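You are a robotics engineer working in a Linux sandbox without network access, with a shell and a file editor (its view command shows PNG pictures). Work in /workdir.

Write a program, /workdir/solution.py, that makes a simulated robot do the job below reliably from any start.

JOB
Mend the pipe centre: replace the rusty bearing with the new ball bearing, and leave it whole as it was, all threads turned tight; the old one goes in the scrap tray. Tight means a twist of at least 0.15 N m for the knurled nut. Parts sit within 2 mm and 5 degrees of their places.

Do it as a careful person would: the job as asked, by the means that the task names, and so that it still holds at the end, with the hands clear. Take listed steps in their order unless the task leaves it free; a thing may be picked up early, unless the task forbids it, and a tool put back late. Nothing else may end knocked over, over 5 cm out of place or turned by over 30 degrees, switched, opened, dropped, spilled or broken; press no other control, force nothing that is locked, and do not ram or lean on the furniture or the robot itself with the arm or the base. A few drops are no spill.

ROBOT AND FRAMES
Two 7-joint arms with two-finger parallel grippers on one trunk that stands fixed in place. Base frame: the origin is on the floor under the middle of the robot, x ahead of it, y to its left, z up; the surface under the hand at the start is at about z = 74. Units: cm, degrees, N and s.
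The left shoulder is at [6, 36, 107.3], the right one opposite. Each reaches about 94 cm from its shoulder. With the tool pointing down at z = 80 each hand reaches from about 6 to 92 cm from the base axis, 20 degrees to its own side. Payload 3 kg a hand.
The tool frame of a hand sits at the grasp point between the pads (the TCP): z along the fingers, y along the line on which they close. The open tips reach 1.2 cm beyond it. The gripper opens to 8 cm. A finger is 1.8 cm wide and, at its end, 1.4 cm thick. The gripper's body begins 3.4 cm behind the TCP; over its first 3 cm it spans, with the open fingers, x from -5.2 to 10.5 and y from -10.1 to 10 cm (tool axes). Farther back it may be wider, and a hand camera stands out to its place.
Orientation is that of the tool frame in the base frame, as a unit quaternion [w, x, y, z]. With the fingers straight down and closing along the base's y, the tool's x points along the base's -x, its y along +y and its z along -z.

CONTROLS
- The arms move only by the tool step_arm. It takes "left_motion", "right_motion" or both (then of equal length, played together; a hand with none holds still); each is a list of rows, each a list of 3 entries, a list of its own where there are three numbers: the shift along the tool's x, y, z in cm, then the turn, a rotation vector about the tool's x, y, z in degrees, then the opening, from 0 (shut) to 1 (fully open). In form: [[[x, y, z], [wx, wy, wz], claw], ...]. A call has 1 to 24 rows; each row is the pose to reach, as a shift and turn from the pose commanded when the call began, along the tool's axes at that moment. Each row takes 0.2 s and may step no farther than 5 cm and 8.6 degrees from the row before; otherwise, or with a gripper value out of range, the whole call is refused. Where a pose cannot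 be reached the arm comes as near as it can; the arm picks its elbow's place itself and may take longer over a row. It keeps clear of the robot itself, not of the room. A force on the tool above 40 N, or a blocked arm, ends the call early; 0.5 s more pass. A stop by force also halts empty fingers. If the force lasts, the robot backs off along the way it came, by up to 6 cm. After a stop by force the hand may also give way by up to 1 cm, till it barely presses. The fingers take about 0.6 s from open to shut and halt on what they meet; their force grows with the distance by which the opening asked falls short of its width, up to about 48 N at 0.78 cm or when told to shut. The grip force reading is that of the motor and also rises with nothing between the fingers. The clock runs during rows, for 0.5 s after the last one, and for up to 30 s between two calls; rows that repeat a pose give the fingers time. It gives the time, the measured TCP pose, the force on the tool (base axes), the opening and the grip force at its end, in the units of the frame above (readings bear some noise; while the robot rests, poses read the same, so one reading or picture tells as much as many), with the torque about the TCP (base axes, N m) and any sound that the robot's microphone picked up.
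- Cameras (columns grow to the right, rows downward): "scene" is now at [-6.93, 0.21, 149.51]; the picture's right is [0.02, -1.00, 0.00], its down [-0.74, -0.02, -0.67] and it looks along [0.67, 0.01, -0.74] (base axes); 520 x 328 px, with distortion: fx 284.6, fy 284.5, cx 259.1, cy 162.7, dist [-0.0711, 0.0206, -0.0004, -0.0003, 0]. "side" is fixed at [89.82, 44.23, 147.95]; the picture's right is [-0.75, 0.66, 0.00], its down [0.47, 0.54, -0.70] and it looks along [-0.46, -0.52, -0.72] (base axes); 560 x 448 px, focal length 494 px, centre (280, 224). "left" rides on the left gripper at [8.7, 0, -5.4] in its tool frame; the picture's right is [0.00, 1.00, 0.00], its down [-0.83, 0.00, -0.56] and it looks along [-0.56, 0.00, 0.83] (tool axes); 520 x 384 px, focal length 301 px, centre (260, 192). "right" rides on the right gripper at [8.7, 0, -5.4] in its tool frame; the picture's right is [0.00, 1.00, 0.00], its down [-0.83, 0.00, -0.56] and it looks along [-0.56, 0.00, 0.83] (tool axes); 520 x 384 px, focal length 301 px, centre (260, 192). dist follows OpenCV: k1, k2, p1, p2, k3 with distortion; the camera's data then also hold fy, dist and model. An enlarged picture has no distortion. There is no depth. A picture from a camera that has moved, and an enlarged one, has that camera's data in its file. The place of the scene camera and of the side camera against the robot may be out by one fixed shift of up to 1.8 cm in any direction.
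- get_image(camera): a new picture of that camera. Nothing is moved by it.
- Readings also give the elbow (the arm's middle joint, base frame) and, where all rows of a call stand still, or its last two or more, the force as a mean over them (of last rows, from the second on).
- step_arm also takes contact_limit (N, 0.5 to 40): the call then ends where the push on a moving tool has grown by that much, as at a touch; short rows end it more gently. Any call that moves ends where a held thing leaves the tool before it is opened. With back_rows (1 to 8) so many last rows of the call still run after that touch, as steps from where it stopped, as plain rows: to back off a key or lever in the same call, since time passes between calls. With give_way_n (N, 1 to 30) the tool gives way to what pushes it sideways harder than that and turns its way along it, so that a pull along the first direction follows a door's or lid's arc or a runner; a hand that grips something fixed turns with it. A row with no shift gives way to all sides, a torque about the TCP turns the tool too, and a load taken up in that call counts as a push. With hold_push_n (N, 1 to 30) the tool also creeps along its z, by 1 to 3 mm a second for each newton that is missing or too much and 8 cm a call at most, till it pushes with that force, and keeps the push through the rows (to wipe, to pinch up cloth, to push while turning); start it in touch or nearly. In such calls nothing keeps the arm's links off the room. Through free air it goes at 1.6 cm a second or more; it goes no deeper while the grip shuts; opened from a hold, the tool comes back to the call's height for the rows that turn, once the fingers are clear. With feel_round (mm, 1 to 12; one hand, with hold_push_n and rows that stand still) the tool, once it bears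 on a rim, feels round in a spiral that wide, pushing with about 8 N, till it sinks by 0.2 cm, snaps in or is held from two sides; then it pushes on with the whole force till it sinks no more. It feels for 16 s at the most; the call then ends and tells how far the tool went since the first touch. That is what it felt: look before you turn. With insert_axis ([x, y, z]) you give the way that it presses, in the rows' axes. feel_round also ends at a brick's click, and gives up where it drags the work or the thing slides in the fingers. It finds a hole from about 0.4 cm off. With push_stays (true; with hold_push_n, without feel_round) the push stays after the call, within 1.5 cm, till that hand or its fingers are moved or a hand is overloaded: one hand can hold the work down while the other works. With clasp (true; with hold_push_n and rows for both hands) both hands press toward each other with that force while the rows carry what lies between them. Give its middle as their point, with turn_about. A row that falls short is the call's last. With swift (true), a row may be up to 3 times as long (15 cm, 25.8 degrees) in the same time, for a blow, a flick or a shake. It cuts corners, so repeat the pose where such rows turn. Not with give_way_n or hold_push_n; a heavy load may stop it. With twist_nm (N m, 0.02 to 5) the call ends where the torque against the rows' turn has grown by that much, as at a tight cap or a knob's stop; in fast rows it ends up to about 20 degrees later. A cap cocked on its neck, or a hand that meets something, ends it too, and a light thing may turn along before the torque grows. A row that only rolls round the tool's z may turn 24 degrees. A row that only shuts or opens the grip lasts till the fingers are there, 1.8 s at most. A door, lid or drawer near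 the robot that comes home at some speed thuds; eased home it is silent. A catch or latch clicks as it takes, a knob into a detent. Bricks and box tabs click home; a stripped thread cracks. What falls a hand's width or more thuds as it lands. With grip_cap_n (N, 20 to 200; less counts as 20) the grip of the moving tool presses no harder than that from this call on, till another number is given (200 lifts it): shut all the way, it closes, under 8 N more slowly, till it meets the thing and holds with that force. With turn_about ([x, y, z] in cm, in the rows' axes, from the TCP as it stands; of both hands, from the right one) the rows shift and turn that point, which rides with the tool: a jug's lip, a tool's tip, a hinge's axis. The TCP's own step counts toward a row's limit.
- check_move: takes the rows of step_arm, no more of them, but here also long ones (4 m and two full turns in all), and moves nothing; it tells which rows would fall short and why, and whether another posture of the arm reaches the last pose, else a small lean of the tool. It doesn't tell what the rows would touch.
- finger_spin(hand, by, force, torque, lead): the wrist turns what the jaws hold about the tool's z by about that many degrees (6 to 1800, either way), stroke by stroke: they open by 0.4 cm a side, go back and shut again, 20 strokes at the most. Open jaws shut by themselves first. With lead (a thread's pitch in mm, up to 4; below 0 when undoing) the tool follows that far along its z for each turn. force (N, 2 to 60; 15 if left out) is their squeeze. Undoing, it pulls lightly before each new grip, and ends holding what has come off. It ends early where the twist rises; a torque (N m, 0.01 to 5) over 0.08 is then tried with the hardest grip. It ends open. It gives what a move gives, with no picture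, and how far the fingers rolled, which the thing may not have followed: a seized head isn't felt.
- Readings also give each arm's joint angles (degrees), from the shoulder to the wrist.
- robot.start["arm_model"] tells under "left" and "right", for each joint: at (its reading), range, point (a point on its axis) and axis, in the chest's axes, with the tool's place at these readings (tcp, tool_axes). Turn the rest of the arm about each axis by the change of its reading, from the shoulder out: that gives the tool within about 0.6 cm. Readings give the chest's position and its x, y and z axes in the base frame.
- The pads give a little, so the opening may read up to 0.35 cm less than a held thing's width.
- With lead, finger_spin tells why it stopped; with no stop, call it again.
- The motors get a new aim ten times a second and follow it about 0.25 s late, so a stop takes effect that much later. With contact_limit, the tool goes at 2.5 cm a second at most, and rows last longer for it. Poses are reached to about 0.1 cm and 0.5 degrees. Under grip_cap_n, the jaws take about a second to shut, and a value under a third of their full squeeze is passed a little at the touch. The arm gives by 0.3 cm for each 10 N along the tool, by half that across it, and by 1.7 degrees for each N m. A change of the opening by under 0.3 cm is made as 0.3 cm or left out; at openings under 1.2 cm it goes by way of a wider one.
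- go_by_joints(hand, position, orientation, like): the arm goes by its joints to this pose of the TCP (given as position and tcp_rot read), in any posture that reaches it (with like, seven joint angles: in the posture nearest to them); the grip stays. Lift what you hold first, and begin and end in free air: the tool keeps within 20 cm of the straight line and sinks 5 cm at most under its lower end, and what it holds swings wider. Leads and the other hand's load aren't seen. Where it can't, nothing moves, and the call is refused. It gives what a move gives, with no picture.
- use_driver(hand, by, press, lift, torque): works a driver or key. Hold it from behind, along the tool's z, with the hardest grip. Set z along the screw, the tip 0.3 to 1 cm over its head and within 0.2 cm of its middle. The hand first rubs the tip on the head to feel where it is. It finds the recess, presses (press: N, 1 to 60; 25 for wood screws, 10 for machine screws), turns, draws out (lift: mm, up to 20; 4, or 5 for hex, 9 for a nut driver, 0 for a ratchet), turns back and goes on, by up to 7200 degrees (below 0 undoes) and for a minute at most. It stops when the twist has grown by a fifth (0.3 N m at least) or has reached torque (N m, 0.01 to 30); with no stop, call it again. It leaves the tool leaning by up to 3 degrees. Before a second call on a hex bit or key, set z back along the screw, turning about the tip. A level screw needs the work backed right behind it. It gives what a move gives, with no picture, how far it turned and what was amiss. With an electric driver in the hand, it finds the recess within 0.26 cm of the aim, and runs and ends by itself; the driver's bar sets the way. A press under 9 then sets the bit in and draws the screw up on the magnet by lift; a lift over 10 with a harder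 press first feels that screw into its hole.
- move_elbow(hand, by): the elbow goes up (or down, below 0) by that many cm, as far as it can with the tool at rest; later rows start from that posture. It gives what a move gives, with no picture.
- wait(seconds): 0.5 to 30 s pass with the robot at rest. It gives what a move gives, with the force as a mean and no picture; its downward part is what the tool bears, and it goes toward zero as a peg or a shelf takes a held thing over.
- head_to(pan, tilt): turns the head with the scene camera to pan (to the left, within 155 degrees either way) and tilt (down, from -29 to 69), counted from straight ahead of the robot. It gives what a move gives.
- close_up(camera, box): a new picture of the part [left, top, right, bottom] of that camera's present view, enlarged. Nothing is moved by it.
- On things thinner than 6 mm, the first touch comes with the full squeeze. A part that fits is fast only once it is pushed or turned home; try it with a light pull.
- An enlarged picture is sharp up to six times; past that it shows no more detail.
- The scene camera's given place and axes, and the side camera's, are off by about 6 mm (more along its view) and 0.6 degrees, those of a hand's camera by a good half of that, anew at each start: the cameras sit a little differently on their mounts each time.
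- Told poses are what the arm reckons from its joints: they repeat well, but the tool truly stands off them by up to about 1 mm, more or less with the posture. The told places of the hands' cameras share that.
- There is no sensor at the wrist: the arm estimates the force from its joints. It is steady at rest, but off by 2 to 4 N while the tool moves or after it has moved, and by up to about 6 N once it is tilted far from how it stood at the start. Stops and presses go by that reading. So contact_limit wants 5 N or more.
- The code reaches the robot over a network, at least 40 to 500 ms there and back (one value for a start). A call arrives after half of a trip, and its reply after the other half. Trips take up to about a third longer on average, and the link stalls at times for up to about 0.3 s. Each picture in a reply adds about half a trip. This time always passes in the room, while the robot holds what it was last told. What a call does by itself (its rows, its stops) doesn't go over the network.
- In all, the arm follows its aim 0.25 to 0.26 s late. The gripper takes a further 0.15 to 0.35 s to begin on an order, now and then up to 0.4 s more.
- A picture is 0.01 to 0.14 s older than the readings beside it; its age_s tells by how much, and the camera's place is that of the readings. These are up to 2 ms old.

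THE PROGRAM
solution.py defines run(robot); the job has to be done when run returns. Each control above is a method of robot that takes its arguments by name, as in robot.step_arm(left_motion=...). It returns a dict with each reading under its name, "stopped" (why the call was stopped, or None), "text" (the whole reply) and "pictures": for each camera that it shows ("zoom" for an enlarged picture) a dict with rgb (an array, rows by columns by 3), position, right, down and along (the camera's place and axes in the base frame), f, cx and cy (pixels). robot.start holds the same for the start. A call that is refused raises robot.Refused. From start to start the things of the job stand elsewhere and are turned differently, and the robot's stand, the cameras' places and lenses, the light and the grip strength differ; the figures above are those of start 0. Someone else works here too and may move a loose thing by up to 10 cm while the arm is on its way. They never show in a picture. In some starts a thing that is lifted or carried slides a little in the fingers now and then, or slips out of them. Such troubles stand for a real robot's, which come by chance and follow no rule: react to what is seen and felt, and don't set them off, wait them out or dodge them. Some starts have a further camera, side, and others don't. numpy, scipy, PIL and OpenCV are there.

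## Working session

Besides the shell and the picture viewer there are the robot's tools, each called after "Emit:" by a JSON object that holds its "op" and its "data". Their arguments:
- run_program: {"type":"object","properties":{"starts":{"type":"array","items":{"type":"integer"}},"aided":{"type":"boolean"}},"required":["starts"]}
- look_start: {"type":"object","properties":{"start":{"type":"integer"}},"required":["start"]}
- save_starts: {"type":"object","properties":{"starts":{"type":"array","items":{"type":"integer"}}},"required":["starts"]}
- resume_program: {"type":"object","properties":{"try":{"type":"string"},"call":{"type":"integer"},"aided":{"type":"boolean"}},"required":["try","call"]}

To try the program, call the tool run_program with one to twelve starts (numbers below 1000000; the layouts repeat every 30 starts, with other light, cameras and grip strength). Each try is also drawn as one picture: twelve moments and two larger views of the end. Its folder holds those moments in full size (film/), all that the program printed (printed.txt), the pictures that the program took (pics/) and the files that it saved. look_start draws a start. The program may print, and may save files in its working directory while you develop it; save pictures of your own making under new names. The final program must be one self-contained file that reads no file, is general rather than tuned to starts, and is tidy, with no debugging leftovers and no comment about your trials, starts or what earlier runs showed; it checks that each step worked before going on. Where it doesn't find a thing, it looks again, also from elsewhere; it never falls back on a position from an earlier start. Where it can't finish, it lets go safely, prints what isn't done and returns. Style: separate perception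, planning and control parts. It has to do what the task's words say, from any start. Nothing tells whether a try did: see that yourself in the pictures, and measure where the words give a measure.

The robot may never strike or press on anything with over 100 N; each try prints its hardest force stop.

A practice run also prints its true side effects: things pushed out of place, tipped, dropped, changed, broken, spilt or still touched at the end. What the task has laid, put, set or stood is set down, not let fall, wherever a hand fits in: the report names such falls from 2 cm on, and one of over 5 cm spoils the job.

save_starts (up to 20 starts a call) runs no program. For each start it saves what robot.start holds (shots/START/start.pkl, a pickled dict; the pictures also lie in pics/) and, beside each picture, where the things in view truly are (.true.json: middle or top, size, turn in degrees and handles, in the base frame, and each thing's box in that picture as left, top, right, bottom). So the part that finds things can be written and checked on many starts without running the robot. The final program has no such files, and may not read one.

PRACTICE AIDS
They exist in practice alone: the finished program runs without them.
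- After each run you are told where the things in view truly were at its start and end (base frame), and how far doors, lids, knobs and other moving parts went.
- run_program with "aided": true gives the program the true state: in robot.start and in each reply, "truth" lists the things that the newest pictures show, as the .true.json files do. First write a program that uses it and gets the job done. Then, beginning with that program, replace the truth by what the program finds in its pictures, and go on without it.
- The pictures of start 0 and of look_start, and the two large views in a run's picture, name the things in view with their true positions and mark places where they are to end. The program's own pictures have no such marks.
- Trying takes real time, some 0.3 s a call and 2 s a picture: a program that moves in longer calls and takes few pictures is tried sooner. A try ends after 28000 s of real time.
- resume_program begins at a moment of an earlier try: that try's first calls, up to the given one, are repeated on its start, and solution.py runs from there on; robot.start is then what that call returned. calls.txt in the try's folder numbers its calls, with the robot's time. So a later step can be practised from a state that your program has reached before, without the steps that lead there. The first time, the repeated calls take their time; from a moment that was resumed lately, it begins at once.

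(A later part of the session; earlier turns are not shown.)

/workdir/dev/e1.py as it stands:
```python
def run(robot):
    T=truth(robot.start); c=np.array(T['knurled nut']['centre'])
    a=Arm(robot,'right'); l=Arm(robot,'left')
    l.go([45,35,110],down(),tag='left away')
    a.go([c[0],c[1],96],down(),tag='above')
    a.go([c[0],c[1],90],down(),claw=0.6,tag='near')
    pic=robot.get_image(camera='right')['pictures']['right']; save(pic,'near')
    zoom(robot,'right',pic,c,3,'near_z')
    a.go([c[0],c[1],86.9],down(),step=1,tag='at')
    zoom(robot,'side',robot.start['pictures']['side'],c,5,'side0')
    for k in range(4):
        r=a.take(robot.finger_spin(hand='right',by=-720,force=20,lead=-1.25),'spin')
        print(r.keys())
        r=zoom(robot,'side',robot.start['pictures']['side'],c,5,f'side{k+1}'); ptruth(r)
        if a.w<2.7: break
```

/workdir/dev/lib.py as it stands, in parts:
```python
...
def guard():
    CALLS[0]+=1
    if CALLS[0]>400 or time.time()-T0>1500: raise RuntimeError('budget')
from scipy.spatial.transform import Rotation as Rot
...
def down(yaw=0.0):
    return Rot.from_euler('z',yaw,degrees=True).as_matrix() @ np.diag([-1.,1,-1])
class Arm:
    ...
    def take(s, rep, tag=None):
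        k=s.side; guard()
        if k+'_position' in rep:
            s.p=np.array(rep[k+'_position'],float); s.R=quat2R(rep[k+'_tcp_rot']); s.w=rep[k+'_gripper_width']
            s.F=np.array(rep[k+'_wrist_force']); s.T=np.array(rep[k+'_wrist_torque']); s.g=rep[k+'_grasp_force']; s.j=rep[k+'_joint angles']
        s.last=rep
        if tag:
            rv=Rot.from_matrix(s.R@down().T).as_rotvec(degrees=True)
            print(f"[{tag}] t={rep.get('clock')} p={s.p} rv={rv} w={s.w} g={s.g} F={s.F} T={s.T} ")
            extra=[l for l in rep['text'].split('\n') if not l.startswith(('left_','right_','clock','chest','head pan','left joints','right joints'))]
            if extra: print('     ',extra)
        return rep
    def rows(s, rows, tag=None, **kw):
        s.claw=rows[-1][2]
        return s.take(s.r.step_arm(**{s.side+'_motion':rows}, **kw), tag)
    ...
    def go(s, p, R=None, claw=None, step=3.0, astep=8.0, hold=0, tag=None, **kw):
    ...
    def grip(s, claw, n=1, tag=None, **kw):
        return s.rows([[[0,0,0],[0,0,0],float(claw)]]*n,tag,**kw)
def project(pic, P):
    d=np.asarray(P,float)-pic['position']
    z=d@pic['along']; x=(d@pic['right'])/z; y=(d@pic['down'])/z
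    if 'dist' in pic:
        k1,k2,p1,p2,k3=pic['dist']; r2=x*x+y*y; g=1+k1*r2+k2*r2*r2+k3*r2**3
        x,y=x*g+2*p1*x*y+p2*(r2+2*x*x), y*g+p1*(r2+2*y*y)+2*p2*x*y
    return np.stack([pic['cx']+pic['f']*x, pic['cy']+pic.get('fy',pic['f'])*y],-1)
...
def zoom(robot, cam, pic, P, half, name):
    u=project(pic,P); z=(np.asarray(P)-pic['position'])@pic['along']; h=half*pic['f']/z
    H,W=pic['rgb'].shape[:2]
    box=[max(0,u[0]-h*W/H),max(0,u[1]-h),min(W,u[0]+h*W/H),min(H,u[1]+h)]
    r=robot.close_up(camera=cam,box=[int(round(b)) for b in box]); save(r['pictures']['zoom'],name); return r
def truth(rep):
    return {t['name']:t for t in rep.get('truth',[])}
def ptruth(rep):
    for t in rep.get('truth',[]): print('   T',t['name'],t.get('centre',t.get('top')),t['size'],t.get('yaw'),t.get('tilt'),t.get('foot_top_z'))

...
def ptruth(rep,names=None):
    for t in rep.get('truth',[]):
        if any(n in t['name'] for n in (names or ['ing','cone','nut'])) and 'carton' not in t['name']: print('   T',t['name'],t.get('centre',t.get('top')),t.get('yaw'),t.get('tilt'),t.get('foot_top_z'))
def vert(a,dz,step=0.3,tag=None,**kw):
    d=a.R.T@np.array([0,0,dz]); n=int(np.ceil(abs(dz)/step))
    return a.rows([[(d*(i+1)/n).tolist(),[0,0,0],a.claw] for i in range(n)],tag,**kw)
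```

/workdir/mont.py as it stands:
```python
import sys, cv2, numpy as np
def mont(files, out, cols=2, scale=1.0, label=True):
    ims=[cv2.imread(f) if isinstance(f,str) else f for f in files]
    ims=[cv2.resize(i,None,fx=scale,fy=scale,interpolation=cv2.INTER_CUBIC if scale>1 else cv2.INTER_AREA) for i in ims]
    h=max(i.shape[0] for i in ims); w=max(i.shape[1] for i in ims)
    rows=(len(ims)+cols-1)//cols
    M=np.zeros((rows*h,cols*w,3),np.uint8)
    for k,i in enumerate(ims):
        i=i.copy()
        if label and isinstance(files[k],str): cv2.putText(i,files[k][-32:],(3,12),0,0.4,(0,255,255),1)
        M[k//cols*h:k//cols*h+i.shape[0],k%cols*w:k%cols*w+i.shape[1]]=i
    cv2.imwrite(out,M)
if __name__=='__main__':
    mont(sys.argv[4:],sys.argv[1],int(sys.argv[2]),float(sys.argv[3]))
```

```bash
cd /workdir; cat > dev/e8.py <<'EOF'
SEQ=[0]
def shot(robot,a,name,P=None,half=3.0,cam=None):
    cam=cam or a.side
    r=robot.get_image(camera=cam); pic=r['pictures'][cam]; guard()
    rec=dict(full=pic,truth=r['truth'],p=a.p,R=a.R,w=a.w,side=a.side)
    if P is not None:
        u=project(pic,P); z=(np.asarray(P)-pic['position'])@pic['along']; h=half*pic['f']/z
        H,W=pic['rgb'].shape[:2]; w=h*W/H
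        l=np.clip(u[0]-w,0,max(0,W-2*w)); t=np.clip(u[1]-h,0,max(0,H-2*h))
        r2=robot.close_up(camera=cam,box=[int(l),int(t),int(min(W,l+2*w)),int(min(H,t+2*h))]); rec['zoom']=r2['pictures']['zoom']
    SEQ[0]+=1; pickle.dump(rec,open(f'{SEQ[0]:02d}_{name}.pkl','wb'))
    return r
def where(rep,name,near=None):
    c=[t for t in rep['truth'] if t['name']==name]
    if name=='ball bearing': c=[t for t in c if abs(t['centre'][2]-80.9)>0.15]
    return c[0] if c else None
def inhand(robot,a,name,tag):
    r=shot(robot,a,tag,a.p+[0,0,-0.6],3.2); t=where(r,name)
    print('   INHAND',tag,name,None if t is None else (a.R.T@(np.array(t['centre'])-a.p),t['tilt']),'w',a.w)
    return t
PARK={'left':[42,42,105],'right':[42,-42,105]}
def park(a):
    if a.p[2]<95: vert(a,95-a.p[2],2)
    a.go(PARK[a.side],down())
def roll_to(a,j):
    for _ in range(2):
        t=(j-a.j[6])*(1 if a.side=='right' else -1)
        if abs(t)<3: break
        t=np.clip(t,-175,175); n=int(np.ceil(abs(t)/20))
        a.rows([[[0,0,0],[0,0,float(t*(i+1)/n)],float(a.claw)] for i in range(n)])
def calib(robot,a,c):
    a.go([c[0],c[1],103],down(),claw=1); shot(robot,a,a.side+'_high',[c[0],c[1],85],6)
    a.go([c[0],c[1],95],down()); shot(robot,a,a.side+'_mid',[c[0],c[1],86],3.5)
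    a.go([c[0],c[1],89.5],down())
    for j in (-165,-75,15,100):
        roll_to(a,j); shot(robot,a,a.side+'_cal',[c[0],c[1],86.3],2.6)
class Lost(Exception): pass
def chk(a,r):
    if a.w<1.5 or (r['stopped'] and 'left the tool' in r['stopped']): raise Lost()
GR={'knurled nut':(0.6,0.6),'cone head':(0.72,1),'rusty bearing':(0.78,0.7),'ball bearing':(0.8,0.7)}
def find(robot,a,name):
    r=shot(robot,a,'scene',cam='scene'); t=where(r,name)
    if t is None:
        park(a); r=shot(robot,a,'scene',cam='scene'); t=where(r,name)
    print('   FIND',name,t)
    if t is None or t['tilt']>10: raise RuntimeError('cannot')
    return np.array(t['centre'])
def pick(robot,a,name,c,S):
    dz,op=GR[name]; d=c[:2]-S[:2]; yaw=0
    if 3<np.linalg.norm(d)<16 and abs(d[0])<8: yaw=70 if d[1]*d[0]>0 else -70
    if 3<np.linalg.norm(d)<16 and abs(d[0])<8: yaw=90*np.sign(d[1])*-1*-1 if False else (-90 if d[1]>0 else 90)
    a.grip(op)
    if a.p[2]<91: vert(a,91-a.p[2],1.5)
    a.go([c[0],c[1],max(91,c[2]+8)],down(yaw))
    r=shot(robot,a,'far_'+name[:4],c,5); t=where(r,name); c=np.array(t['centre'])
    a.go([c[0],c[1],max(c[2]+dz+4.5,89.5 if np.linalg.norm(d)<3 else 0)],down(yaw))
    r=shot(robot,a,'near_'+name[:4],c,3.5); t=where(r,name); c=np.array(t['centre'])
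    a.go([c[0],c[1],c[2]+dz],down(yaw),step=0.8,contact_limit=12,tag='at')
    a.grip(0,tag='shut',grip_cap_n=200)
    inhand(robot,a,name,'grip_'+name[:4])
def carry(robot,a,name,xy,zc):
    r=vert(a,zc-a.p[2],0.7,'lift'); chk(a,r)
    r=a.go([xy[0],xy[1],zc],down(),tag='carry'); chk(a,r)
    return inhand(robot,a,name,'held_'+name[:4])
def put(robot,a,name,t,xy,z):
    off=np.array(t['centre'])-a.p; h=t['size'][2]/2
    r=a.go([xy[0],xy[1],z+h-off[2]+1.0],down(),tag='lower'); chk(a,r)
    inhand(robot,a,name,'low_'+name[:4])
    vert(a,-1.4,0.1,'touch',contact_limit=8)
    a.grip(GR[name][1]); vert(a,5,1); shot(robot,a,'put_'+name[:4],[xy[0],xy[1],z+h],3.5)
def insert(robot,a,name,t,S,z):
    off=np.array(t['centre'])-a.p; h=t['size'][2]/2
    zt=z+h-off[2]
    r=a.go([S[0]-off[0],S[1]-off[1],86.9+h-off[2]],down(),step=0.5,tag='onto'); chk(a,r)
    if a.p[2]-zt>4: vert(a,zt+3.8-a.p[2],0.3,'down',contact_limit=10)
    vert(a,zt-0.3-a.p[2],0.2,'seat',contact_limit=10); print('   SHORT',a.p[2]-zt)
def retry(robot,a,name,S,fn,held=False):
    for k in range(3):
        try:
            if not held: pick(robot,a,name,find(robot,a,name),S)
            return fn()
        except Lost:
            print('   LOST',name,a.p); held=False; a.take(robot.wait(seconds=2)); shot(robot,a,'lost')
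    raise RuntimeError('lost thrice')
def run(robot):
    T=truth(robot.start); S=np.array(T['knurled nut']['centre']); C=np.array(T['bearing carton']['centre'])
    a=Arm(robot,'right'); l=Arm(robot,'left')
    park(l); park(a); shot(robot,a,'scene',[S[0]-3,S[1],74],24,cam='scene')
    calib(robot,l,S); park(l); calib(robot,a,S)
    a.go([S[0],S[1],89.5],down(),claw=0.55); a.go([S[0],S[1],86.9],down(),step=0.7,contact_limit=12,tag='at nut')
    for k in range(6):
        r=a.take(robot.finger_spin(hand='right',by=-1800,force=35,lead=-1.5),'spin')
        if r['stopped']: break
    a.grip(0,tag='firm',grip_cap_n=200); inhand(robot,a,'knurled nut','off_nut')
    nut=S[:2]+[-13,3]; cone=S[:2]+[-14,15]
    retry(robot,a,'knurled nut',S,lambda:put(robot,a,'knurled nut',carry(robot,a,'knurled nut',nut,89.7),nut,74),True)
    retry(robot,a,'cone head',S,lambda:put(robot,a,'cone head',carry(robot,a,'cone head',cone,91.5),cone,74))
    park(a)
    def scrap():
        r=shot(robot,l,'scene',cam='scene'); t=where(r,'scrap tray') or T['scrap tray']; xy=t['centre'][:2]
        put(robot,l,'rusty bearing',carry(robot,l,'rusty bearing',xy,89.5),xy,74.4)
    retry(robot,l,'rusty bearing',S,scrap); park(l)
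    def fit(name,z,zc):
        insert(robot,a,name,carry(robot,a,name,S,zc),S,z)
    retry(robot,a,'ball bearing',S,lambda:fit('ball bearing',82.6,89.5))
    a.grip(0.7); vert(a,89.5-a.p[2],1); shot(robot,a,'on_ball',[S[0],S[1],84],3.5)
    retry(robot,a,'cone head',S,lambda:fit('cone head',80.2,91.5))
    a.grip(1); vert(a,89.5-a.p[2],1); shot(robot,a,'on_cone',[S[0],S[1],84.5],3.5)
    retry(robot,a,'knurled nut',S,lambda:fit('knurled nut',86.5,89.7))
    tot=0
    for k in range(6):
        r=a.take(robot.finger_spin(hand='right',by=min(1800,1980-tot),force=20,lead=1.5),'spin'); tot+=r['fingers rolled']; ptruth(r,['nut'])
        if r['stopped'] or tot>1970: break
    a.claw=0.5; inhand(robot,a,'knurled nut','run_nut')
    roll_to(a,-170); a.go([S[0],S[1],86.95],tag='centre')
    a.grip(0,tag='shut',grip_cap_n=200)
    for k in range(4):
        r=a.rows([[[0,0,0.15*3*(i+1)/360],[0,0,3*(i+1)],0] for i in range(24)],tag='twist',twist_nm=0.5); ptruth(r,['nut'])
        if r['stopped']: break
    for k in range(6):
        r=a.rows([[[0,0,0],[0,0,1.5],0],[[0,0,0],[0,0,3],0]],tag='more'); ptruth(r,['nut'])
    a.take(robot.wait(seconds=0.5),'wait'); a.grip(0.55,tag='open'); a.take(robot.wait(seconds=0.5),'wait')
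    vert(a,89.5-a.p[2],1); shot(robot,a,'done',[S[0],S[1],86.3],2.6); park(a); shot(robot,a,'scene',[S[0]-3,S[1],74],24,cam='scene')
EOF
sed -i 's/CALLS\[0\]>400 or time.time()-T0>1500/CALLS[0]>500 or time.time()-T0>1500/' dev/lib.py
cat dev/lib.py dev/e8.py > solution.py; python3 -m py_compile solution.py
```

```text
(no output)
```

Emit:
{"op": "run_program", "data": {"starts": [1,2,13], "aided": true}}

```text
start 1: the program crashed; ended at 356 s after 155 calls; force stops 1, the hardest at 40 N; side effects: pc bearing old was dropped, not set down; picture: runs/011_start1/film.png
truly, at the start (base frame, cm): ball bearing middle [55.2, -10.2, 76.5], turned -79.0 degrees; cone head middle [62.0, 0.0, 82.8], turned -90.0 degrees; knurled nut middle [62.0, 0.0, 86.3], turned -90.0 degrees; scrap top [60.0, 25.0, 74.4], turned -87.0 degrees; scrap tray middle [60.0, 25.0, 75.4], turned -87.0 degrees; bearing carton middle [55.2, -10.2, 75.0], turned -85.0 degrees
truly, at the end (base frame, cm): ball bearing middle [62.0, 0.0, 80.9], turned -90.0 degrees; ball bearing middle [55.2, -10.2, 76.5], turned -79.0 degrees; cone head middle [48.4, 15.3, 76.7], turned -88.0 degrees; knurled nut middle [48.9, 3.0, 74.7], turned -105.0 degrees; rusty bearing middle [60.9, 12.6, 74.5], turned -89.0 degrees; scrap top [60.0, 25.0, 74.4], turned -87.0 degrees; scrap tray middle [60.0, 25.0, 75.4], turned -87.0 degrees; bearing carton middle [55.2, -10.2, 75.0], turned -85.0 degrees; leaflet middle [79.9, -7.9, 87.3], turned -82.0 degrees
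0 N', 'stopped in row 6 (left hand): the held thing left the tool; the commanded pose is now the measured one']
   LOST rusty bearing [60.78 14.78 89.6 ]
   FIND rusty bearing {'name': 'rusty bearing', 'centre': [60.9, 12.6, 74.5], 'size': [3.5, 3.5, 1.0], 'yaw': -89.0, 'tilt': 0, 'foot_top_z': [74.0, 75.0]}
[at] t=330.0 p=[60.9  12.57 76.98] rv=[  0.25  -0.51 -89.84] w=5.59 g=0.1 F=[-0.5 -0.8 -1.7] T=[ 0.1   0.07 -0.09] 
      ['stops so far: 1, the hardest at 40 N', "stopped in row 5 (left hand): the force on the tool changed by as much as was asked; the commanded pose now lies on the row's line, as far along as the tool got"]
[shut] t=331.4 p=[60.9  12.61 77.  ] rv=[  0.13   0.13 -90.32] w=0.0 g=30.1 F=[-1.3  0.7 -0.7] T=[-0.02  0.05  0.02] 
      ['stops so far: 1, the hardest at 40 N']
   INHAND grip_rust rusty bearing (array([-0.02,  0.  ,  2.5 ]), 0) w 0.0
[lift] t=336.3 p=[60.88 12.64 89.52] rv=[ -0.    -0.   -90.32] w=0.0 g=30.5 F=[ 0.  -0.4 -1.9] T=[ 0.1   0.21 -0.01] 
      ['stops so far: 1, the hardest at 40 N']
   LOST rusty bearing [60.88 12.64 89.52]
   FIND rusty bearing {'name': 'rusty bearing', 'centre': [60.9, 12.6, 74.5], 'size': [3.5, 3.5, 1.0], 'yaw': -89.0, 'tilt': 0, 'foot_top_z': [74.0, 75.0]}
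[at] t=347.0 p=[60.87 12.52 76.34] rv=[  0.25  -0.51 -90.32] w=5.64 g=0.1 F=[-0.6 -0.4 -2.2] T=[ 0.03 -0.09 -0.02] 
      ['stops so far: 1, the hardest at 40 N', "stopped in row 6 (left hand): the force on the tool changed by as much as was asked; the commanded pose now lies on the row's line, as far along as the tool got"]
[shut] t=348.6 p=[60.87 12.57 76.35] rv=[ -0.     0.25 -90.16] w=0.0 g=30.1 F=[ 0.1 -0.1 -1.6] T=[-0.02  0.01  0.06] 
      ['stops so far: 1, the hardest at 40 N']
   INHAND grip_rust rusty bearing (array([0.02, 0.04, 1.85]), 0) w 0.0
[lift] t=353.4 p=[60.86 12.56 89.5 ] rv=[ -0.     0.25 -90.16] w=0.0 g=30.8 F=[-0.8 -1.3 -1.2] T=[ 0.11  0.03 -0.13] 
      ['stops so far: 1, the hardest at 40 N']
   LOST rusty bearing [60.86 12.56 89.5 ]
Traceback (most recent call last):
  File "solution.py", line 183, in run
    retry(robot,l,'rusty bearing',S,scrap); park(l)
    ~~~~~^^^^^^^^^^^^^^^^^^^^^^^^^^^^^^^^^
  File "solution.py", line 165, in retry
    raise RuntimeError('lost thrice')
RuntimeError: lost thrice

start 2: the program ran to its end; ended at 605 s after 224 calls; force stops 0; side effects: none; picture: runs/011_start2/film.png
truly, at the start (base frame, cm): ball bearing middle [43.5, -4.4, 76.5], turned -90.0 degrees; cone head middle [57.0, 5.0, 82.8], turned -90.0 degrees; knurled nut middle [57.0, 5.0, 86.3], turned -90.0 degrees; scrap top [55.0, 30.0, 74.4], turned -87.0 degrees; scrap tray middle [55.0, 30.0, 75.4], turned -87.0 degrees; bearing carton middle [43.5, -4.4, 75.0], turned -96.0 degrees; leaflet middle [78.8, 12.8, 87.3], turned -92.0 degrees
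truly, at the end (base frame, cm): ball bearing middle [57.0, 5.0, 83.1], turned -90.0 degrees; cone head middle [57.0, 5.0, 82.8], turned -91.0 degrees; knurled nut middle [57.0, 5.0, 86.3], turned 74.0 degrees; rusty bearing middle [55.1, 30.0, 74.9], turned -90.0 degrees; scrap top [55.0, 30.0, 74.4], turned -87.0 degrees; scrap tray middle [55.0, 30.0, 75.4], turned -87.0 degrees
87.16] rv=[ -0.12   0.   -60.67] w=3.87 g=0.1 F=[0.3 0.5 0.6] T=[-0.25 -0.05 -0.1 ] 
      ['fingers rolled: 90.0', 'strokes: 2']
   T knurled nut [57.0, 5.0, 86.4] -106.0 0 [85.7, 87.1]
   INHAND run_nut knurled nut (array([-0.04,  0.02,  0.76]), 0) w 3.87
[centre] t=567.7 p=[56.98  5.07 87.  ] rv=[  -0.3    -0.45 -143.06] w=3.87 g=0.0 F=[-0.2  0.1  0.2] T=[ 0.14 -0.12  0.  ] 
[shut] t=569.0 p=[56.99  5.02 86.92] rv=[  -0.3    -0.3  -143.06] w=2.5 g=43.0 F=[ 0.5 -0.9  0.5] T=[-0.08 -0.02 -0.04] 
[twist] t=574.5 p=[56.99  5.04 86.88] rv=[  0.3    0.   145.09] w=2.5 g=43.0 F=[ 0.4 -0.3  0.8] T=[-0.16 -0.06 -0.22] 
   T knurled nut [57.0, 5.0, 86.3] -177.0 0 [85.6, 87.0]
[twist] t=582.0 p=[57.    5.06 86.84] rv=[ 0.    0.12 73.17] w=2.5 g=43.5 F=[0.4 0.9 1.9] T=[-0.16  0.01 -0.1 ] 
   T knurled nut [57.0, 5.0, 86.3] 111.0 0 [85.6, 87.0]
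[twist] t=587.1 p=[57.04  5.06 86.83] rv=[ 0.    0.23 26.71] w=2.46 g=42.8 F=[-0.4  1.2 -0.6] T=[-0.31 -0.17 -0.1 ] 
      ['stopped in row 17 (right hand): the torque grew by the amount asked; the commanded pose is now the measured one']
   T knurled nut [57.0, 5.0, 86.3] 74.0 0 [85.6, 87.0]
[more] t=588.2 p=[57.04  5.06 86.83] rv=[ 0.    0.23 24.71] w=2.48 g=42.7 F=[ 0.1  0.  -0.6] T=[-0.14 -0.1   0.35] 
   T knurled nut [57.0, 5.0, 86.3] 74.0 0 [85.6, 87.0]
[more] t=589.2 p=[57.05  5.06 86.83] rv=[ 0.    0.23 21.45] w=2.5 g=43.4 F=[-1.1 -0.6  0. ] T=[-0.15 -0.02  0.24] 
   T knurled nut [57.0, 5.0, 86.3] 74.0 0 [85.6, 87.0]
[more] t=590.3 p=[57.05  5.06 86.83] rv=[-0.12  0.12 18.3 ] w=2.51 g=43.1 F=[-0.9  0.1 -0.3] T=[-0.15 -0.03  0.32] 
   T knurled nut [57.0, 5.0, 86.3] 74.0 0 [85.6, 87.0]
[more] t=591.4 p=[57.05  5.06 86.83] rv=[ 0.    0.11 15.4 ] w=2.53 g=43.2 F=[-0.6  0.  -0.4] T=[-0.18  0.01  0.24] 
   T knurled nut [57.0, 5.0, 86.3] 74.0 0 [85.6, 87.0]
[more] t=592.5 p=[57.06  5.01 86.81] rv=[ 0.    0.11 12.17] w=2.53 g=43.1 F=[ 0.  -0.3 -0.4] T=[-0.07  0.04  0.26] 
   T knurled nut [57.0, 5.0, 86.3] 74.0 0 [85.6, 87.0]
[more] t=593.6 p=[57.06  5.01 86.81] rv=[0.   0.11 8.95] w=2.51 g=43.2 F=[-0.8 -0.8 -0.5] T=[ 0.09 -0.23  0.19] 
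   T knurled nut [57.0, 5.0, 86.3] 74.0 0 [85.6, 87.0]
[wait] t=594.7 p=[57.06  5.01 86.81] rv=[0.   0.11 8.95] w=2.51 g=42.9 F=[-0.8 -0.9 -0.5] T=[ 0.09 -0.22  0.17] 
[open] t=596.0 p=[57.06  5.01 86.81] rv=[0.   0.11 8.95] w=4.42 g=0.1 F=[-0.8 -0.7 -0.5] T=[ 0.09 -0.21  0.02] 
[wait] t=597.2 p=[57.06  5.01 86.81] rv=[0.   0.11 8.95] w=4.42 g=0.0 F=[-0.9 -0.7 -0.4] T=[ 0.1  -0.22  0.01]

start 13: the program ran to its end; ended at 614 s after 225 calls; force stops 0; side effects: none; picture: runs/011_start13/film.png
truly, at the start (base frame, cm): ball bearing middle [74.4, -29.0, 76.5], turned -98.0 degrees; cone head middle [72.0, -5.0, 82.8], turned -90.0 degrees; knurled nut middle [72.0, -5.0, 86.3], turned -90.0 degrees; scrap top [70.0, 20.0, 74.4], turned -87.0 degrees; bearing carton middle [74.4, -29.0, 75.0], turned -104.0 degrees; scrap tray middle [70.0, 20.0, 75.4], turned -87.0 degrees
truly, at the end (base frame, cm): ball bearing middle [72.0, -5.0, 83.1], turned -98.0 degrees; cone head middle [72.0, -5.0, 82.8], turned -90.0 degrees; knurled nut middle [72.0, -5.0, 86.3], turned 74.0 degrees; rusty bearing middle [70.0, 20.1, 74.9], turned -90.0 degrees; scrap top [70.0, 20.0, 74.4], turned -87.0 degrees
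 0.03] 
      ['fingers rolled: 90.0', 'strokes: 2']
   T knurled nut [72.0, -5.0, 86.4] -106.0 0 [85.7, 87.1]
   INHAND run_nut knurled nut (array([-0.02, -0.01,  0.51]), 0) w 3.89
[centre] t=569.6 p=[71.97 -4.96 86.99] rv=[   1.11    0.16 -154.7 ] w=3.89 g=0.1 F=[ 1.4  1.1 -0.1] T=[-0.05  0.26  0.03] 
[shut] t=570.7 p=[71.98 -4.98 86.98] rv=[   1.11    0.16 -154.7 ] w=2.46 g=40.7 F=[ 1.6  0.3 -0.2] T=[-0.07  0.26  0.05] 
[twist] t=576.1 p=[71.97 -4.99 86.96] rv=[ -0.58  -0.29 133.44] w=2.46 g=41.3 F=[1.7 0.7 1. ] T=[ 0.01 -0.06 -0.05] 
   T knurled nut [72.0, -5.0, 86.3] -178.0 0 [85.6, 87.0]
[twist] t=581.6 p=[71.96 -4.99 86.94] rv=[-0.36 -0.48 61.34] w=2.46 g=41.3 F=[ 1.3  0.  -0.3] T=[0.  0.2 0.1] 
   T knurled nut [72.0, -5.0, 86.3] 110.0 0 [85.6, 87.0]
[twist] t=588.7 p=[72.01 -4.98 86.96] rv=[ 0.   -0.57 -9.87] w=2.49 g=41.4 F=[2.  0.2 3.4] T=[-0.02  0.26  0.52] 
   T knurled nut [72.0, -5.0, 86.3] 74.0 0 [85.6, 87.0]
[twist] t=594.1 p=[71.97 -4.99 86.95] rv=[  0.25  -0.38 -82.46] w=2.49 g=40.8 F=[0.6 0.6 3.2] T=[-0.05  0.13  0.28] 
   T knurled nut [72.0, -5.0, 86.3] 74.0 0 [85.6, 87.0]
[more] t=595.2 p=[71.96 -5.   86.95] rv=[  0.63  -0.25 -85.54] w=2.48 g=40.6 F=[1.2 0.9 3.3] T=[-0.04  0.08  0.14] 
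   T knurled nut [72.0, -5.0, 86.3] 74.0 0 [85.6, 87.0]
[more] t=596.3 p=[72.   -5.03 86.95] rv=[  0.51  -0.25 -88.3 ] w=2.46 g=41.1 F=[-0.4  0.2  3.5] T=[-0.01 -0.04  0.08] 
   T knurled nut [72.0, -5.0, 86.3] 74.0 0 [85.6, 87.0]
[more] t=597.4 p=[72.   -5.01 86.94] rv=[  0.51  -0.51 -90.97] w=2.45 g=40.8 F=[ 0.2 -0.2  3.6] T=[ 0.02 -0.01  0.19] 
   T knurled nut [72.0, -5.0, 86.3] 74.0 0 [85.6, 87.0]
[more] t=598.5 p=[71.99 -4.97 86.95] rv=[  0.39  -0.39 -93.97] w=2.46 g=40.4 F=[1.9 0.8 2.6] T=[-0.15  0.22  0.43] 
   T knurled nut [72.0, -5.0, 86.3] 74.0 0 [85.6, 87.0]
[more] t=599.5 p=[71.99 -4.97 86.95] rv=[  0.52  -0.65 -96.97] w=2.47 g=40.7 F=[1.5 0.4 2.9] T=[0.01 0.25 0.5 ] 
   T knurled nut [72.0, -5.0, 86.3] 74.0 0 [85.6, 87.0]
[more] t=600.6 p=[71.99 -4.99 86.95] rv=[  0.39  -0.39 -99.82] w=2.49 g=41.2 F=[0.3 1.  3.2] T=[-0.12  0.06  0.39] 
   T knurled nut [72.0, -5.0, 86.3] 74.0 0 [85.6, 87.0]
[wait] t=601.8 p=[71.99 -4.99 86.95] rv=[  0.39  -0.39 -99.82] w=2.49 g=41.5 F=[0.4 1.1 3.2] T=[-0.13  0.06  0.36] 
[open] t=603.0 p=[71.97 -5.01 86.84] rv=[   0.65   -0.   -100.8 ] w=4.39 g=0.0 F=[1.6 1.6 0.4] T=[-0.09  0.08 -0.19] 
[wait] t=604.2 p=[71.98 -5.   86.87] rv=[   0.79   -0.13 -100.8 ] w=4.39 g=0.0 F=[1.7 1.6 0.3] T=[-0.1   0.09 -0.18]
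```

```bash
cd /workdir/runs; head -48 011_start1/printed.txt | cut -c1-200; grep -h -E "INHAND|SHORT|LOST|rolled" 011_start2/printed.txt 011_start13/printed.txt | cut -c1-150; ls 011_start2/*.pkl | xargs -n1 basename | tr '\n' ' '
```

```text
[at nut] t=53.7 p=[62.03  0.01 86.83] rv=[ 0.11 -0.34  0.11] w=4.4 g=0.1 F=[-0.4  1.2  3.2] T=[-0.02  0.23 -0.02] 
[spin] t=129.5 p=[61.99  0.02 87.25] rv=[  -0.27   -0.13 -109.95] w=3.97 g=0.1 F=[ 1.4 -0.5  1.6] T=[ 0.19  0.27 -0.17] 
      ['fingers rolled: -971.0', 'strokes: 7']
[spin] t=192.8 p=[62.   -0.05 87.54] rv=[   0.13   -0.4  -109.54] w=3.86 g=0.1 F=[1.7 1.2 1.3] T=[ 0.01  0.38 -0.11] 
      ['fingers rolled: -720.0', 'strokes: 5']
[spin] t=254.0 p=[61.96 -0.11 88.29] rv=[   0.54    0.27 -108.96] w=2.46 g=31.0 F=[ 0.6  0.9 -0.4] T=[-0.05  0.11 -0.01] 
      ['fingers rolled: -720.0', 'strokes: 5', 'stopped: it has come off its thread and is still held']
[firm] t=255.3 p=[61.96 -0.11 88.28] rv=[   0.54    0.27 -108.96] w=2.46 g=40.0 F=[ 0.5  0.9 -0.3] T=[-0.04  0.1  -0.01] 
   INHAND off_nut knurled nut (array([0.02, 0.03, 0.58]), 0) w 2.46
[lift] t=256.8 p=[61.95 -0.12 89.77] rv=[   0.54    0.27 -108.96] w=2.46 g=39.1 F=[ 0.5 -0.5 -1.2] T=[0.21 0.05 0.16] 
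[carry] t=259.2 p=[61.97 -0.09 89.78] rv=[ 0.   -0.75 81.72] w=2.46 g=39.3 F=[ 0.3  0.1 -0.5] T=[ 0.06 -0.01 -0.02] 
[carry] t=260.9 p=[61.95 -0.09 89.76] rv=[ 0.34 -0.46 -0.34] w=2.46 g=39.0 F=[1.1 1.3 0.3] T=[0.02 0.27 0.06] 
[carry] t=262.6 p=[49.02  3.05 89.73] rv=[ 0.23  0.11 -0.34] w=2.46 g=39.6 F=[-0.1  0.7  0.8] T=[ 0.04 -0.01 -0.05] 
   INHAND held_knur knurled nut (array([0.02, 0.05, 1.03]), 1) w 2.46
[lower] t=264.5 p=[48.94  3.05 76.85] rv=[0.23 0.23 0.23] w=2.46 g=39.5 F=[-0.3  0.7  0.2] T=[ 0.12  0.06 -0.1 ] 
   INHAND low_knur knurled nut (array([ 0.04, -0.05,  1.15]), 1) w 2.46
[touch] t=268.4 p=[48.98  2.99 75.77] rv=[0.11 0.34 0.11] w=2.46 g=39.0 F=[-0.3 -0.2  2.7] T=[0.   0.   0.03] 
      ["stopped in row 13 (right hand): the force on the tool changed by as much as was asked; the commanded pose now lies on the row's line, as far along as the tool got"]
   FIND cone head {'name': 'cone head', 'centre': [62.0, 0.0, 82.8], 'size': [5.0, 5.0, 5.3], 'yaw': -90.0, 'tilt': 0, 'foot_top_z': [80.2, 85.5]}
[at] t=281.0 p=[62.01  0.01 83.48] rv=[ 0.23 -0.34 -0.23] w=7.99 g=0.0 F=[0.6 0.6 2.6] T=[-0.01  0.06  0.06] 
[shut] t=282.7 p=[62.   -0.02 83.51] rv=[-0.11  0.11 -0.23] w=5.0 g=40.3 F=[0.  0.4 2.1] T=[-0.07  0.    0.16] 
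   INHAND grip_cone cone head (array([-0.  ,  0.02,  0.71]), 0) w 5.0
[lift] t=286.1 p=[62.   -0.   91.48] rv=[ 0.    0.11 -0.34] w=5.0 g=39.6 F=[-0.2  0.9 -4.8] T=[0.01 0.04 0.15] 
[carry] t=288.1 p=[47.95 14.85 91.43] rv=[0.   0.   0.23] w=5.0 g=40.3 F=[ 1.4  0.3 -4.2] T=[ 0.15  0.29 -0.08] 
   INHAND held_cone cone head (array([0.05, 0.05, 0.63]), 0) w 5.0
[lower] t=290.4 p=[48.   15.11 79.25] rv=[-0.11  0.11  0.11] w=5.29 g=0.1 F=[ 0.6 -0.2  0.3] T=[0.16 0.23 0.06] 
      ['stops so far: 1, the hardest at 40 N', 'stopped in row 5 (right hand): the force on the tool passed its limit at 40 N (the readings are from after the stop); the commanded pose is now the meas
   INHAND low_cone cone head (array([-0.3 , -0.31,  2.55]), 0) w 5.29
[touch] t=291.9 p=[48.18 15.26 80.21] rv=[ 0.34 -0.34 -0.11] w=3.13 g=34.3 F=[-0.4 -0.3 18.4] T=[0.02 0.17 0.02] 
      ['stops so far: 1, the hardest at 40 N', "stopped in row 3 (right hand): the force on the tool changed by as much as was asked; the commanded pose now lies on the row's line, as far along as the
   FIND rusty bearing {'name': 'rusty bearing', 'centre': [62.0, 0.0, 83.1], 'size': [3.5, 3.5, 1.0], 'yaw': -90.0, 'tilt': 0, 'foot_top_z': [82.6, 83.6]}
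[at] t=312.5 p=[62.03 -0.06 83.92] rv=[-0.23 -0.11 -0.23] w=5.59 g=0.1 F=[ 0.2 -1.5 -1.2] T=[0.16 0.14 0.03] 
      ['stops so far: 1, the hardest at 40 N']
[shut] t=313.7 p=[62.04 -0.01 83.9 ] rv=[-0.23 -0.11 -0.23] w=3.4 g=40.0 F=[-0.7 -1.  -1.1] T=[0.09 0.08 0.03] 
      ['stops so far: 1, the hardest at 40 N']
   INHAND grip_rust rusty bearing (array([0.04, 0.01, 0.8 ]), 1) w 3.4
[lift] t=316.4 p=[62.02 -0.02 89.49] rv=[-0.23 -0.11 -0.23] w=3.4 g=39.8 F=[-1.6  0.2 -2.5] T=[ 0.   -0.09 -0.07] 
      ['stops so far: 1, the hardest at 40 N']
[carry] t=318.1 p=[60.78 14.78 89.6 ] rv=[-0.11  0.23  0.23] w=0.0 g=31.2 F=[-0.9 -1.3 -0.7] T=[ 0.07 -0.04 -0.08] 
      ['stops so far: 1, the hardest at 40 N', 'stopped in row 6 (left hand): the held thing left the tool; the commanded pose is now the measured one']
   LOST rusty bearing [60.78 14.78 89.6 ]
   FIND rusty bearing {'name': 'rusty bearing', 'centre': [60.9, 12.6, 74.5], 'size': [3.5, 3.5, 1.0], 'yaw': -89.0, 'tilt': 0, 'foot_top_z': [74.0, 75.0]}
[at] t=330.0 p=[60.9  12.57 76.98] rv=[  0.25  -0.51 -89.84] w=5.59 g=0.1 F=[-0.5 -0.8 -1.7] T=[ 0.1   0.07 -0.09] 
      ['stops so far: 1, the hardest at 40 N', "stopped in row 5 (left hand): the force on the tool changed by as much as was asked; the commanded pose now lies on the row's line, as far along as the 
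[shut] t=331.4 p=[60.9  12.61 77.  ] rv=[  0.13   0.13 -90.32] w=0.0 g=30.1 F=[-1.3  0.7 -0.7] T=[-0.02  0.05  0.02] 
      ['stops so far: 1, the hardest at 40 N']
   INHAND grip_rust rusty bearing (array([-0.02,  0.  ,  2.5 ]), 0) w 0.0
[lift] t=336.3 p=[60.88 12.64 89.52] rv=[ -0.    -0.   -90.32] w=0.0 g=30.5 F=[ 0.  -0.4 -1.9] T=[ 0.1   0.21 -0.01] 
      ['fingers rolled: -981.0', 'strokes: 7']
      ['fingers rolled: -900.0', 'strokes: 6']
      ['fingers rolled: -360.0', 'strokes: 3', 'stopped: it has come off its thread and is still held']
   INHAND off_nut knurled nut (array([0.08, 0.  , 0.65]), 1) w 2.46
   INHAND held_knur knurled nut (array([0.07, 0.05, 0.59]), 1) w 2.46
   INHAND low_knur knurled nut (array([ 0.05, -0.06,  0.68]), 1) w 2.46
   INHAND grip_cone cone head (array([ 0.1 , -0.  ,  0.75]), 0) w 4.98
   INHAND held_cone cone head (array([0.18, 0.09, 0.72]), 0) w 4.98
   INHAND low_cone cone head (array([0.16, 0.  , 0.69]), 1) w 4.98
   INHAND grip_rust rusty bearing (array([-0.  , -0.04,  0.69]), 0) w 3.39
   INHAND held_rust rusty bearing (array([-0.04,  0.07,  0.67]), 0) w 3.39
   INHAND low_rust rusty bearing (array([-0.  ,  0.03,  0.72]), 0) w 3.39
   INHAND grip_ball ball bearing (array([ 0.01, -0.02,  0.74]), 0) w 3.39
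   INHAND held_ball ball bearing (array([ 0.09, -0.04,  0.73]), 0) w 3.39
   SHORT 0.7999999999999972
   INHAND grip_cone cone head (array([-0.01,  0.02,  0.77]), 0) w 4.98
   INHAND held_cone cone head (array([-0.04, -0.05,  0.81]), 0) w 4.98
   SHORT -0.030000000000015348
   INHAND grip_knur knurled nut (array([-0.01, -0.04,  0.56]), 0) w 2.46
   INHAND held_knur knurled nut (array([-0.02, -0.06,  0.5 ]), 0) w 2.46
   SHORT 0.03999999999999204
      ['fingers rolled: 990.0', 'strokes: 7']
      ['fingers rolled: 900.0', 'strokes: 6']
      ['fingers rolled: 90.0', 'strokes: 2']
   INHAND run_nut knurled nut (array([-0.04,  0.02,  0.76]), 0) w 3.87
      ['fingers rolled: -781.0', 'strokes: 6']
      ['fingers rolled: -720.0', 'strokes: 5']
      ['fingers rolled: -710.0', 'strokes: 5', 'stopped: it has come off its thread and is still held']
   INHAND off_nut knurled nut (array([-0.01, -0.02,  0.7 ]), 1) w 2.45
   INHAND held_knur knurled nut (array([-0.02, -0.  ,  0.78]), 1) w 2.45
   INHAND low_knur knurled nut (array([ 0.11, -0.05,  0.72]), 1) w 2.45
   INHAND grip_cone cone head (array([-0.06, -0.01,  0.75]), 0) w 4.98
   INHAND held_cone cone head (array([-0.03, -0.01,  0.69]), 0) w 4.98
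   INHAND low_cone cone head (array([-0.06,  0.01,  0.66]), 0) w 4.98
   INHAND grip_rust rusty bearing (array([-0.02,  0.01,  0.74]), 0) w 3.4
   INHAND held_rust rusty bearing (array([-0.07,  0.1 ,  0.74]), 1) w 3.4
   INHAND low_rust rusty bearing (array([-0.01,  0.05,  0.83]), 0) w 3.4
   INHAND grip_ball ball bearing (array([ 0.  , -0.01,  0.73]), 0) w 3.37
   INHAND held_ball ball bearing (array([0.09, 0.09, 0.82]), 0) w 3.36
   SHORT -0.05999999999998806
   INHAND grip_cone cone head (array([-0.04, -0.02,  0.74]), 0) w 4.98
   INHAND held_cone cone head (array([-0.11, -0.03,  0.83]), 0) w 4.98
   SHORT -0.030000000000001137
   INHAND grip_knur knurled nut (array([-0.08,  0.02,  0.54]), 0) w 2.47
   INHAND held_knur knurled nut (array([-0.05, -0.03,  0.55]), 0) w 2.47
   SHORT -0.010000000000005116
      ['fingers rolled: 990.0', 'strokes: 7']
      ['fingers rolled: 900.0', 'strokes: 6']
      ['fingers rolled: 90.0', 'strokes: 2']
   INHAND run_nut knurled nut (array([-0.02, -0.01,  0.51]), 0) w 3.89
01_scene.pkl 02_left_high.pkl 03_left_mid.pkl 04_left_cal.pkl 05_left_cal.pkl 06_left_cal.pkl 07_left_cal.pkl 08_right_high.pkl 09_right_mid.pkl 10_right_cal.pkl 11_right_cal.pkl 12_right_cal.pkl 13_right_cal.pkl 14_off_nut.pkl 15_held_knur.pkl 16_low_knur.pkl 17_put_knur.pkl 18_scene.pkl 19_far_cone.pkl 20_near_cone.pkl 21_grip_cone.pkl 22_held_cone.pkl 23_low_cone.pkl 24_put_cone.pkl 25_scene.pkl 26_far_rust.pkl 27_near_rust.pkl 28_grip_rust.pkl 29_scene.pkl 30_held_rust.pkl 31_low_rust.pkl 32_put_rust.pkl 33_scene.pkl 34_far_ball.pkl 35_near_ball.pkl 36_grip_ball.pkl 37_held_ball.pkl 38_on_ball.pkl 39_scene.pkl 40_far_cone.pkl 41_near_cone.pkl 42_grip_cone.pkl 43_held_cone.pkl 44_on_cone.pkl 45_scene.pkl 46_far_knur.pkl 47_near_knur.pkl 48_grip_knur.pkl 49_held_knur.pkl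 50_run_nut.pkl 51_done.pkl 52_scene.pkl 
```

View /workdir/runs/011_start1/film.png

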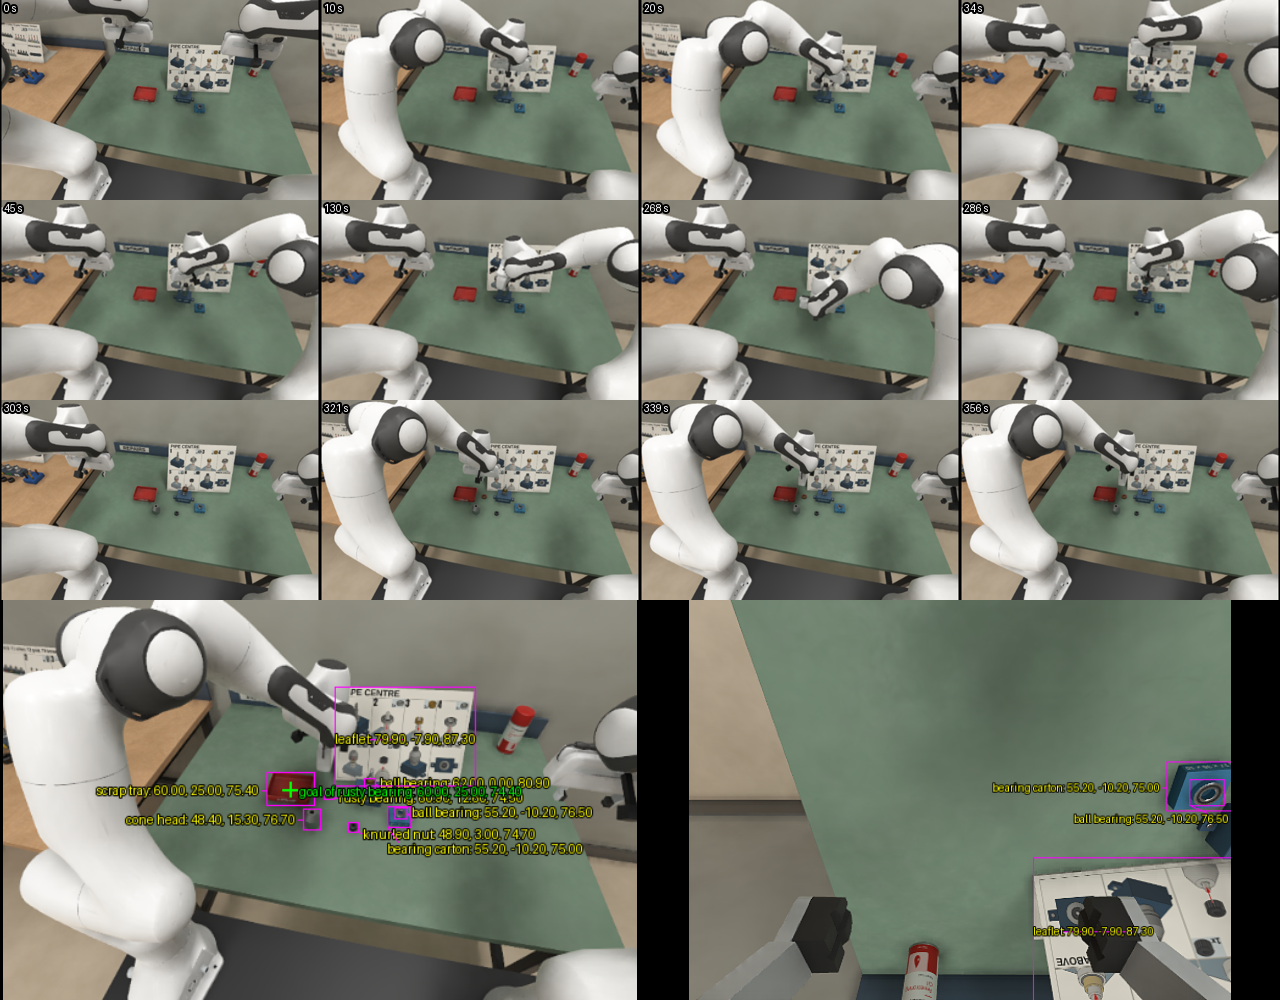

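```bash
cd /workdir; cat > dev/show.py <<'EOF'
import sys,pickle,cv2,numpy as np,os
sys.path.insert(0,'/workdir')
from mont import mont
key,cols,sc=sys.argv[1],int(sys.argv[2]),float(sys.argv[3])
ims=[]
for f in sys.argv[4:]:
    r=pickle.load(open(f,'rb')); im=r.get(key,r['full'])['rgb'][...,::-1].copy()
    cv2.putText(im,os.path.basename(os.path.dirname(f))[4:]+' '+os.path.basename(f)[:-4],(3,16),0,0.6,(0,255,255),1); ims.append(im)
mont(ims,'/tmp/m.png',cols,sc)
EOF
cd runs/011_start13; python3 ../../dev/show.py zoom 4 0.72 $PWD/{08,09,10,11,12,13,14,16,17,19,20,22,23,24,26,27,30,32,34,35}_*.pkl
```

```text
(no output)
```

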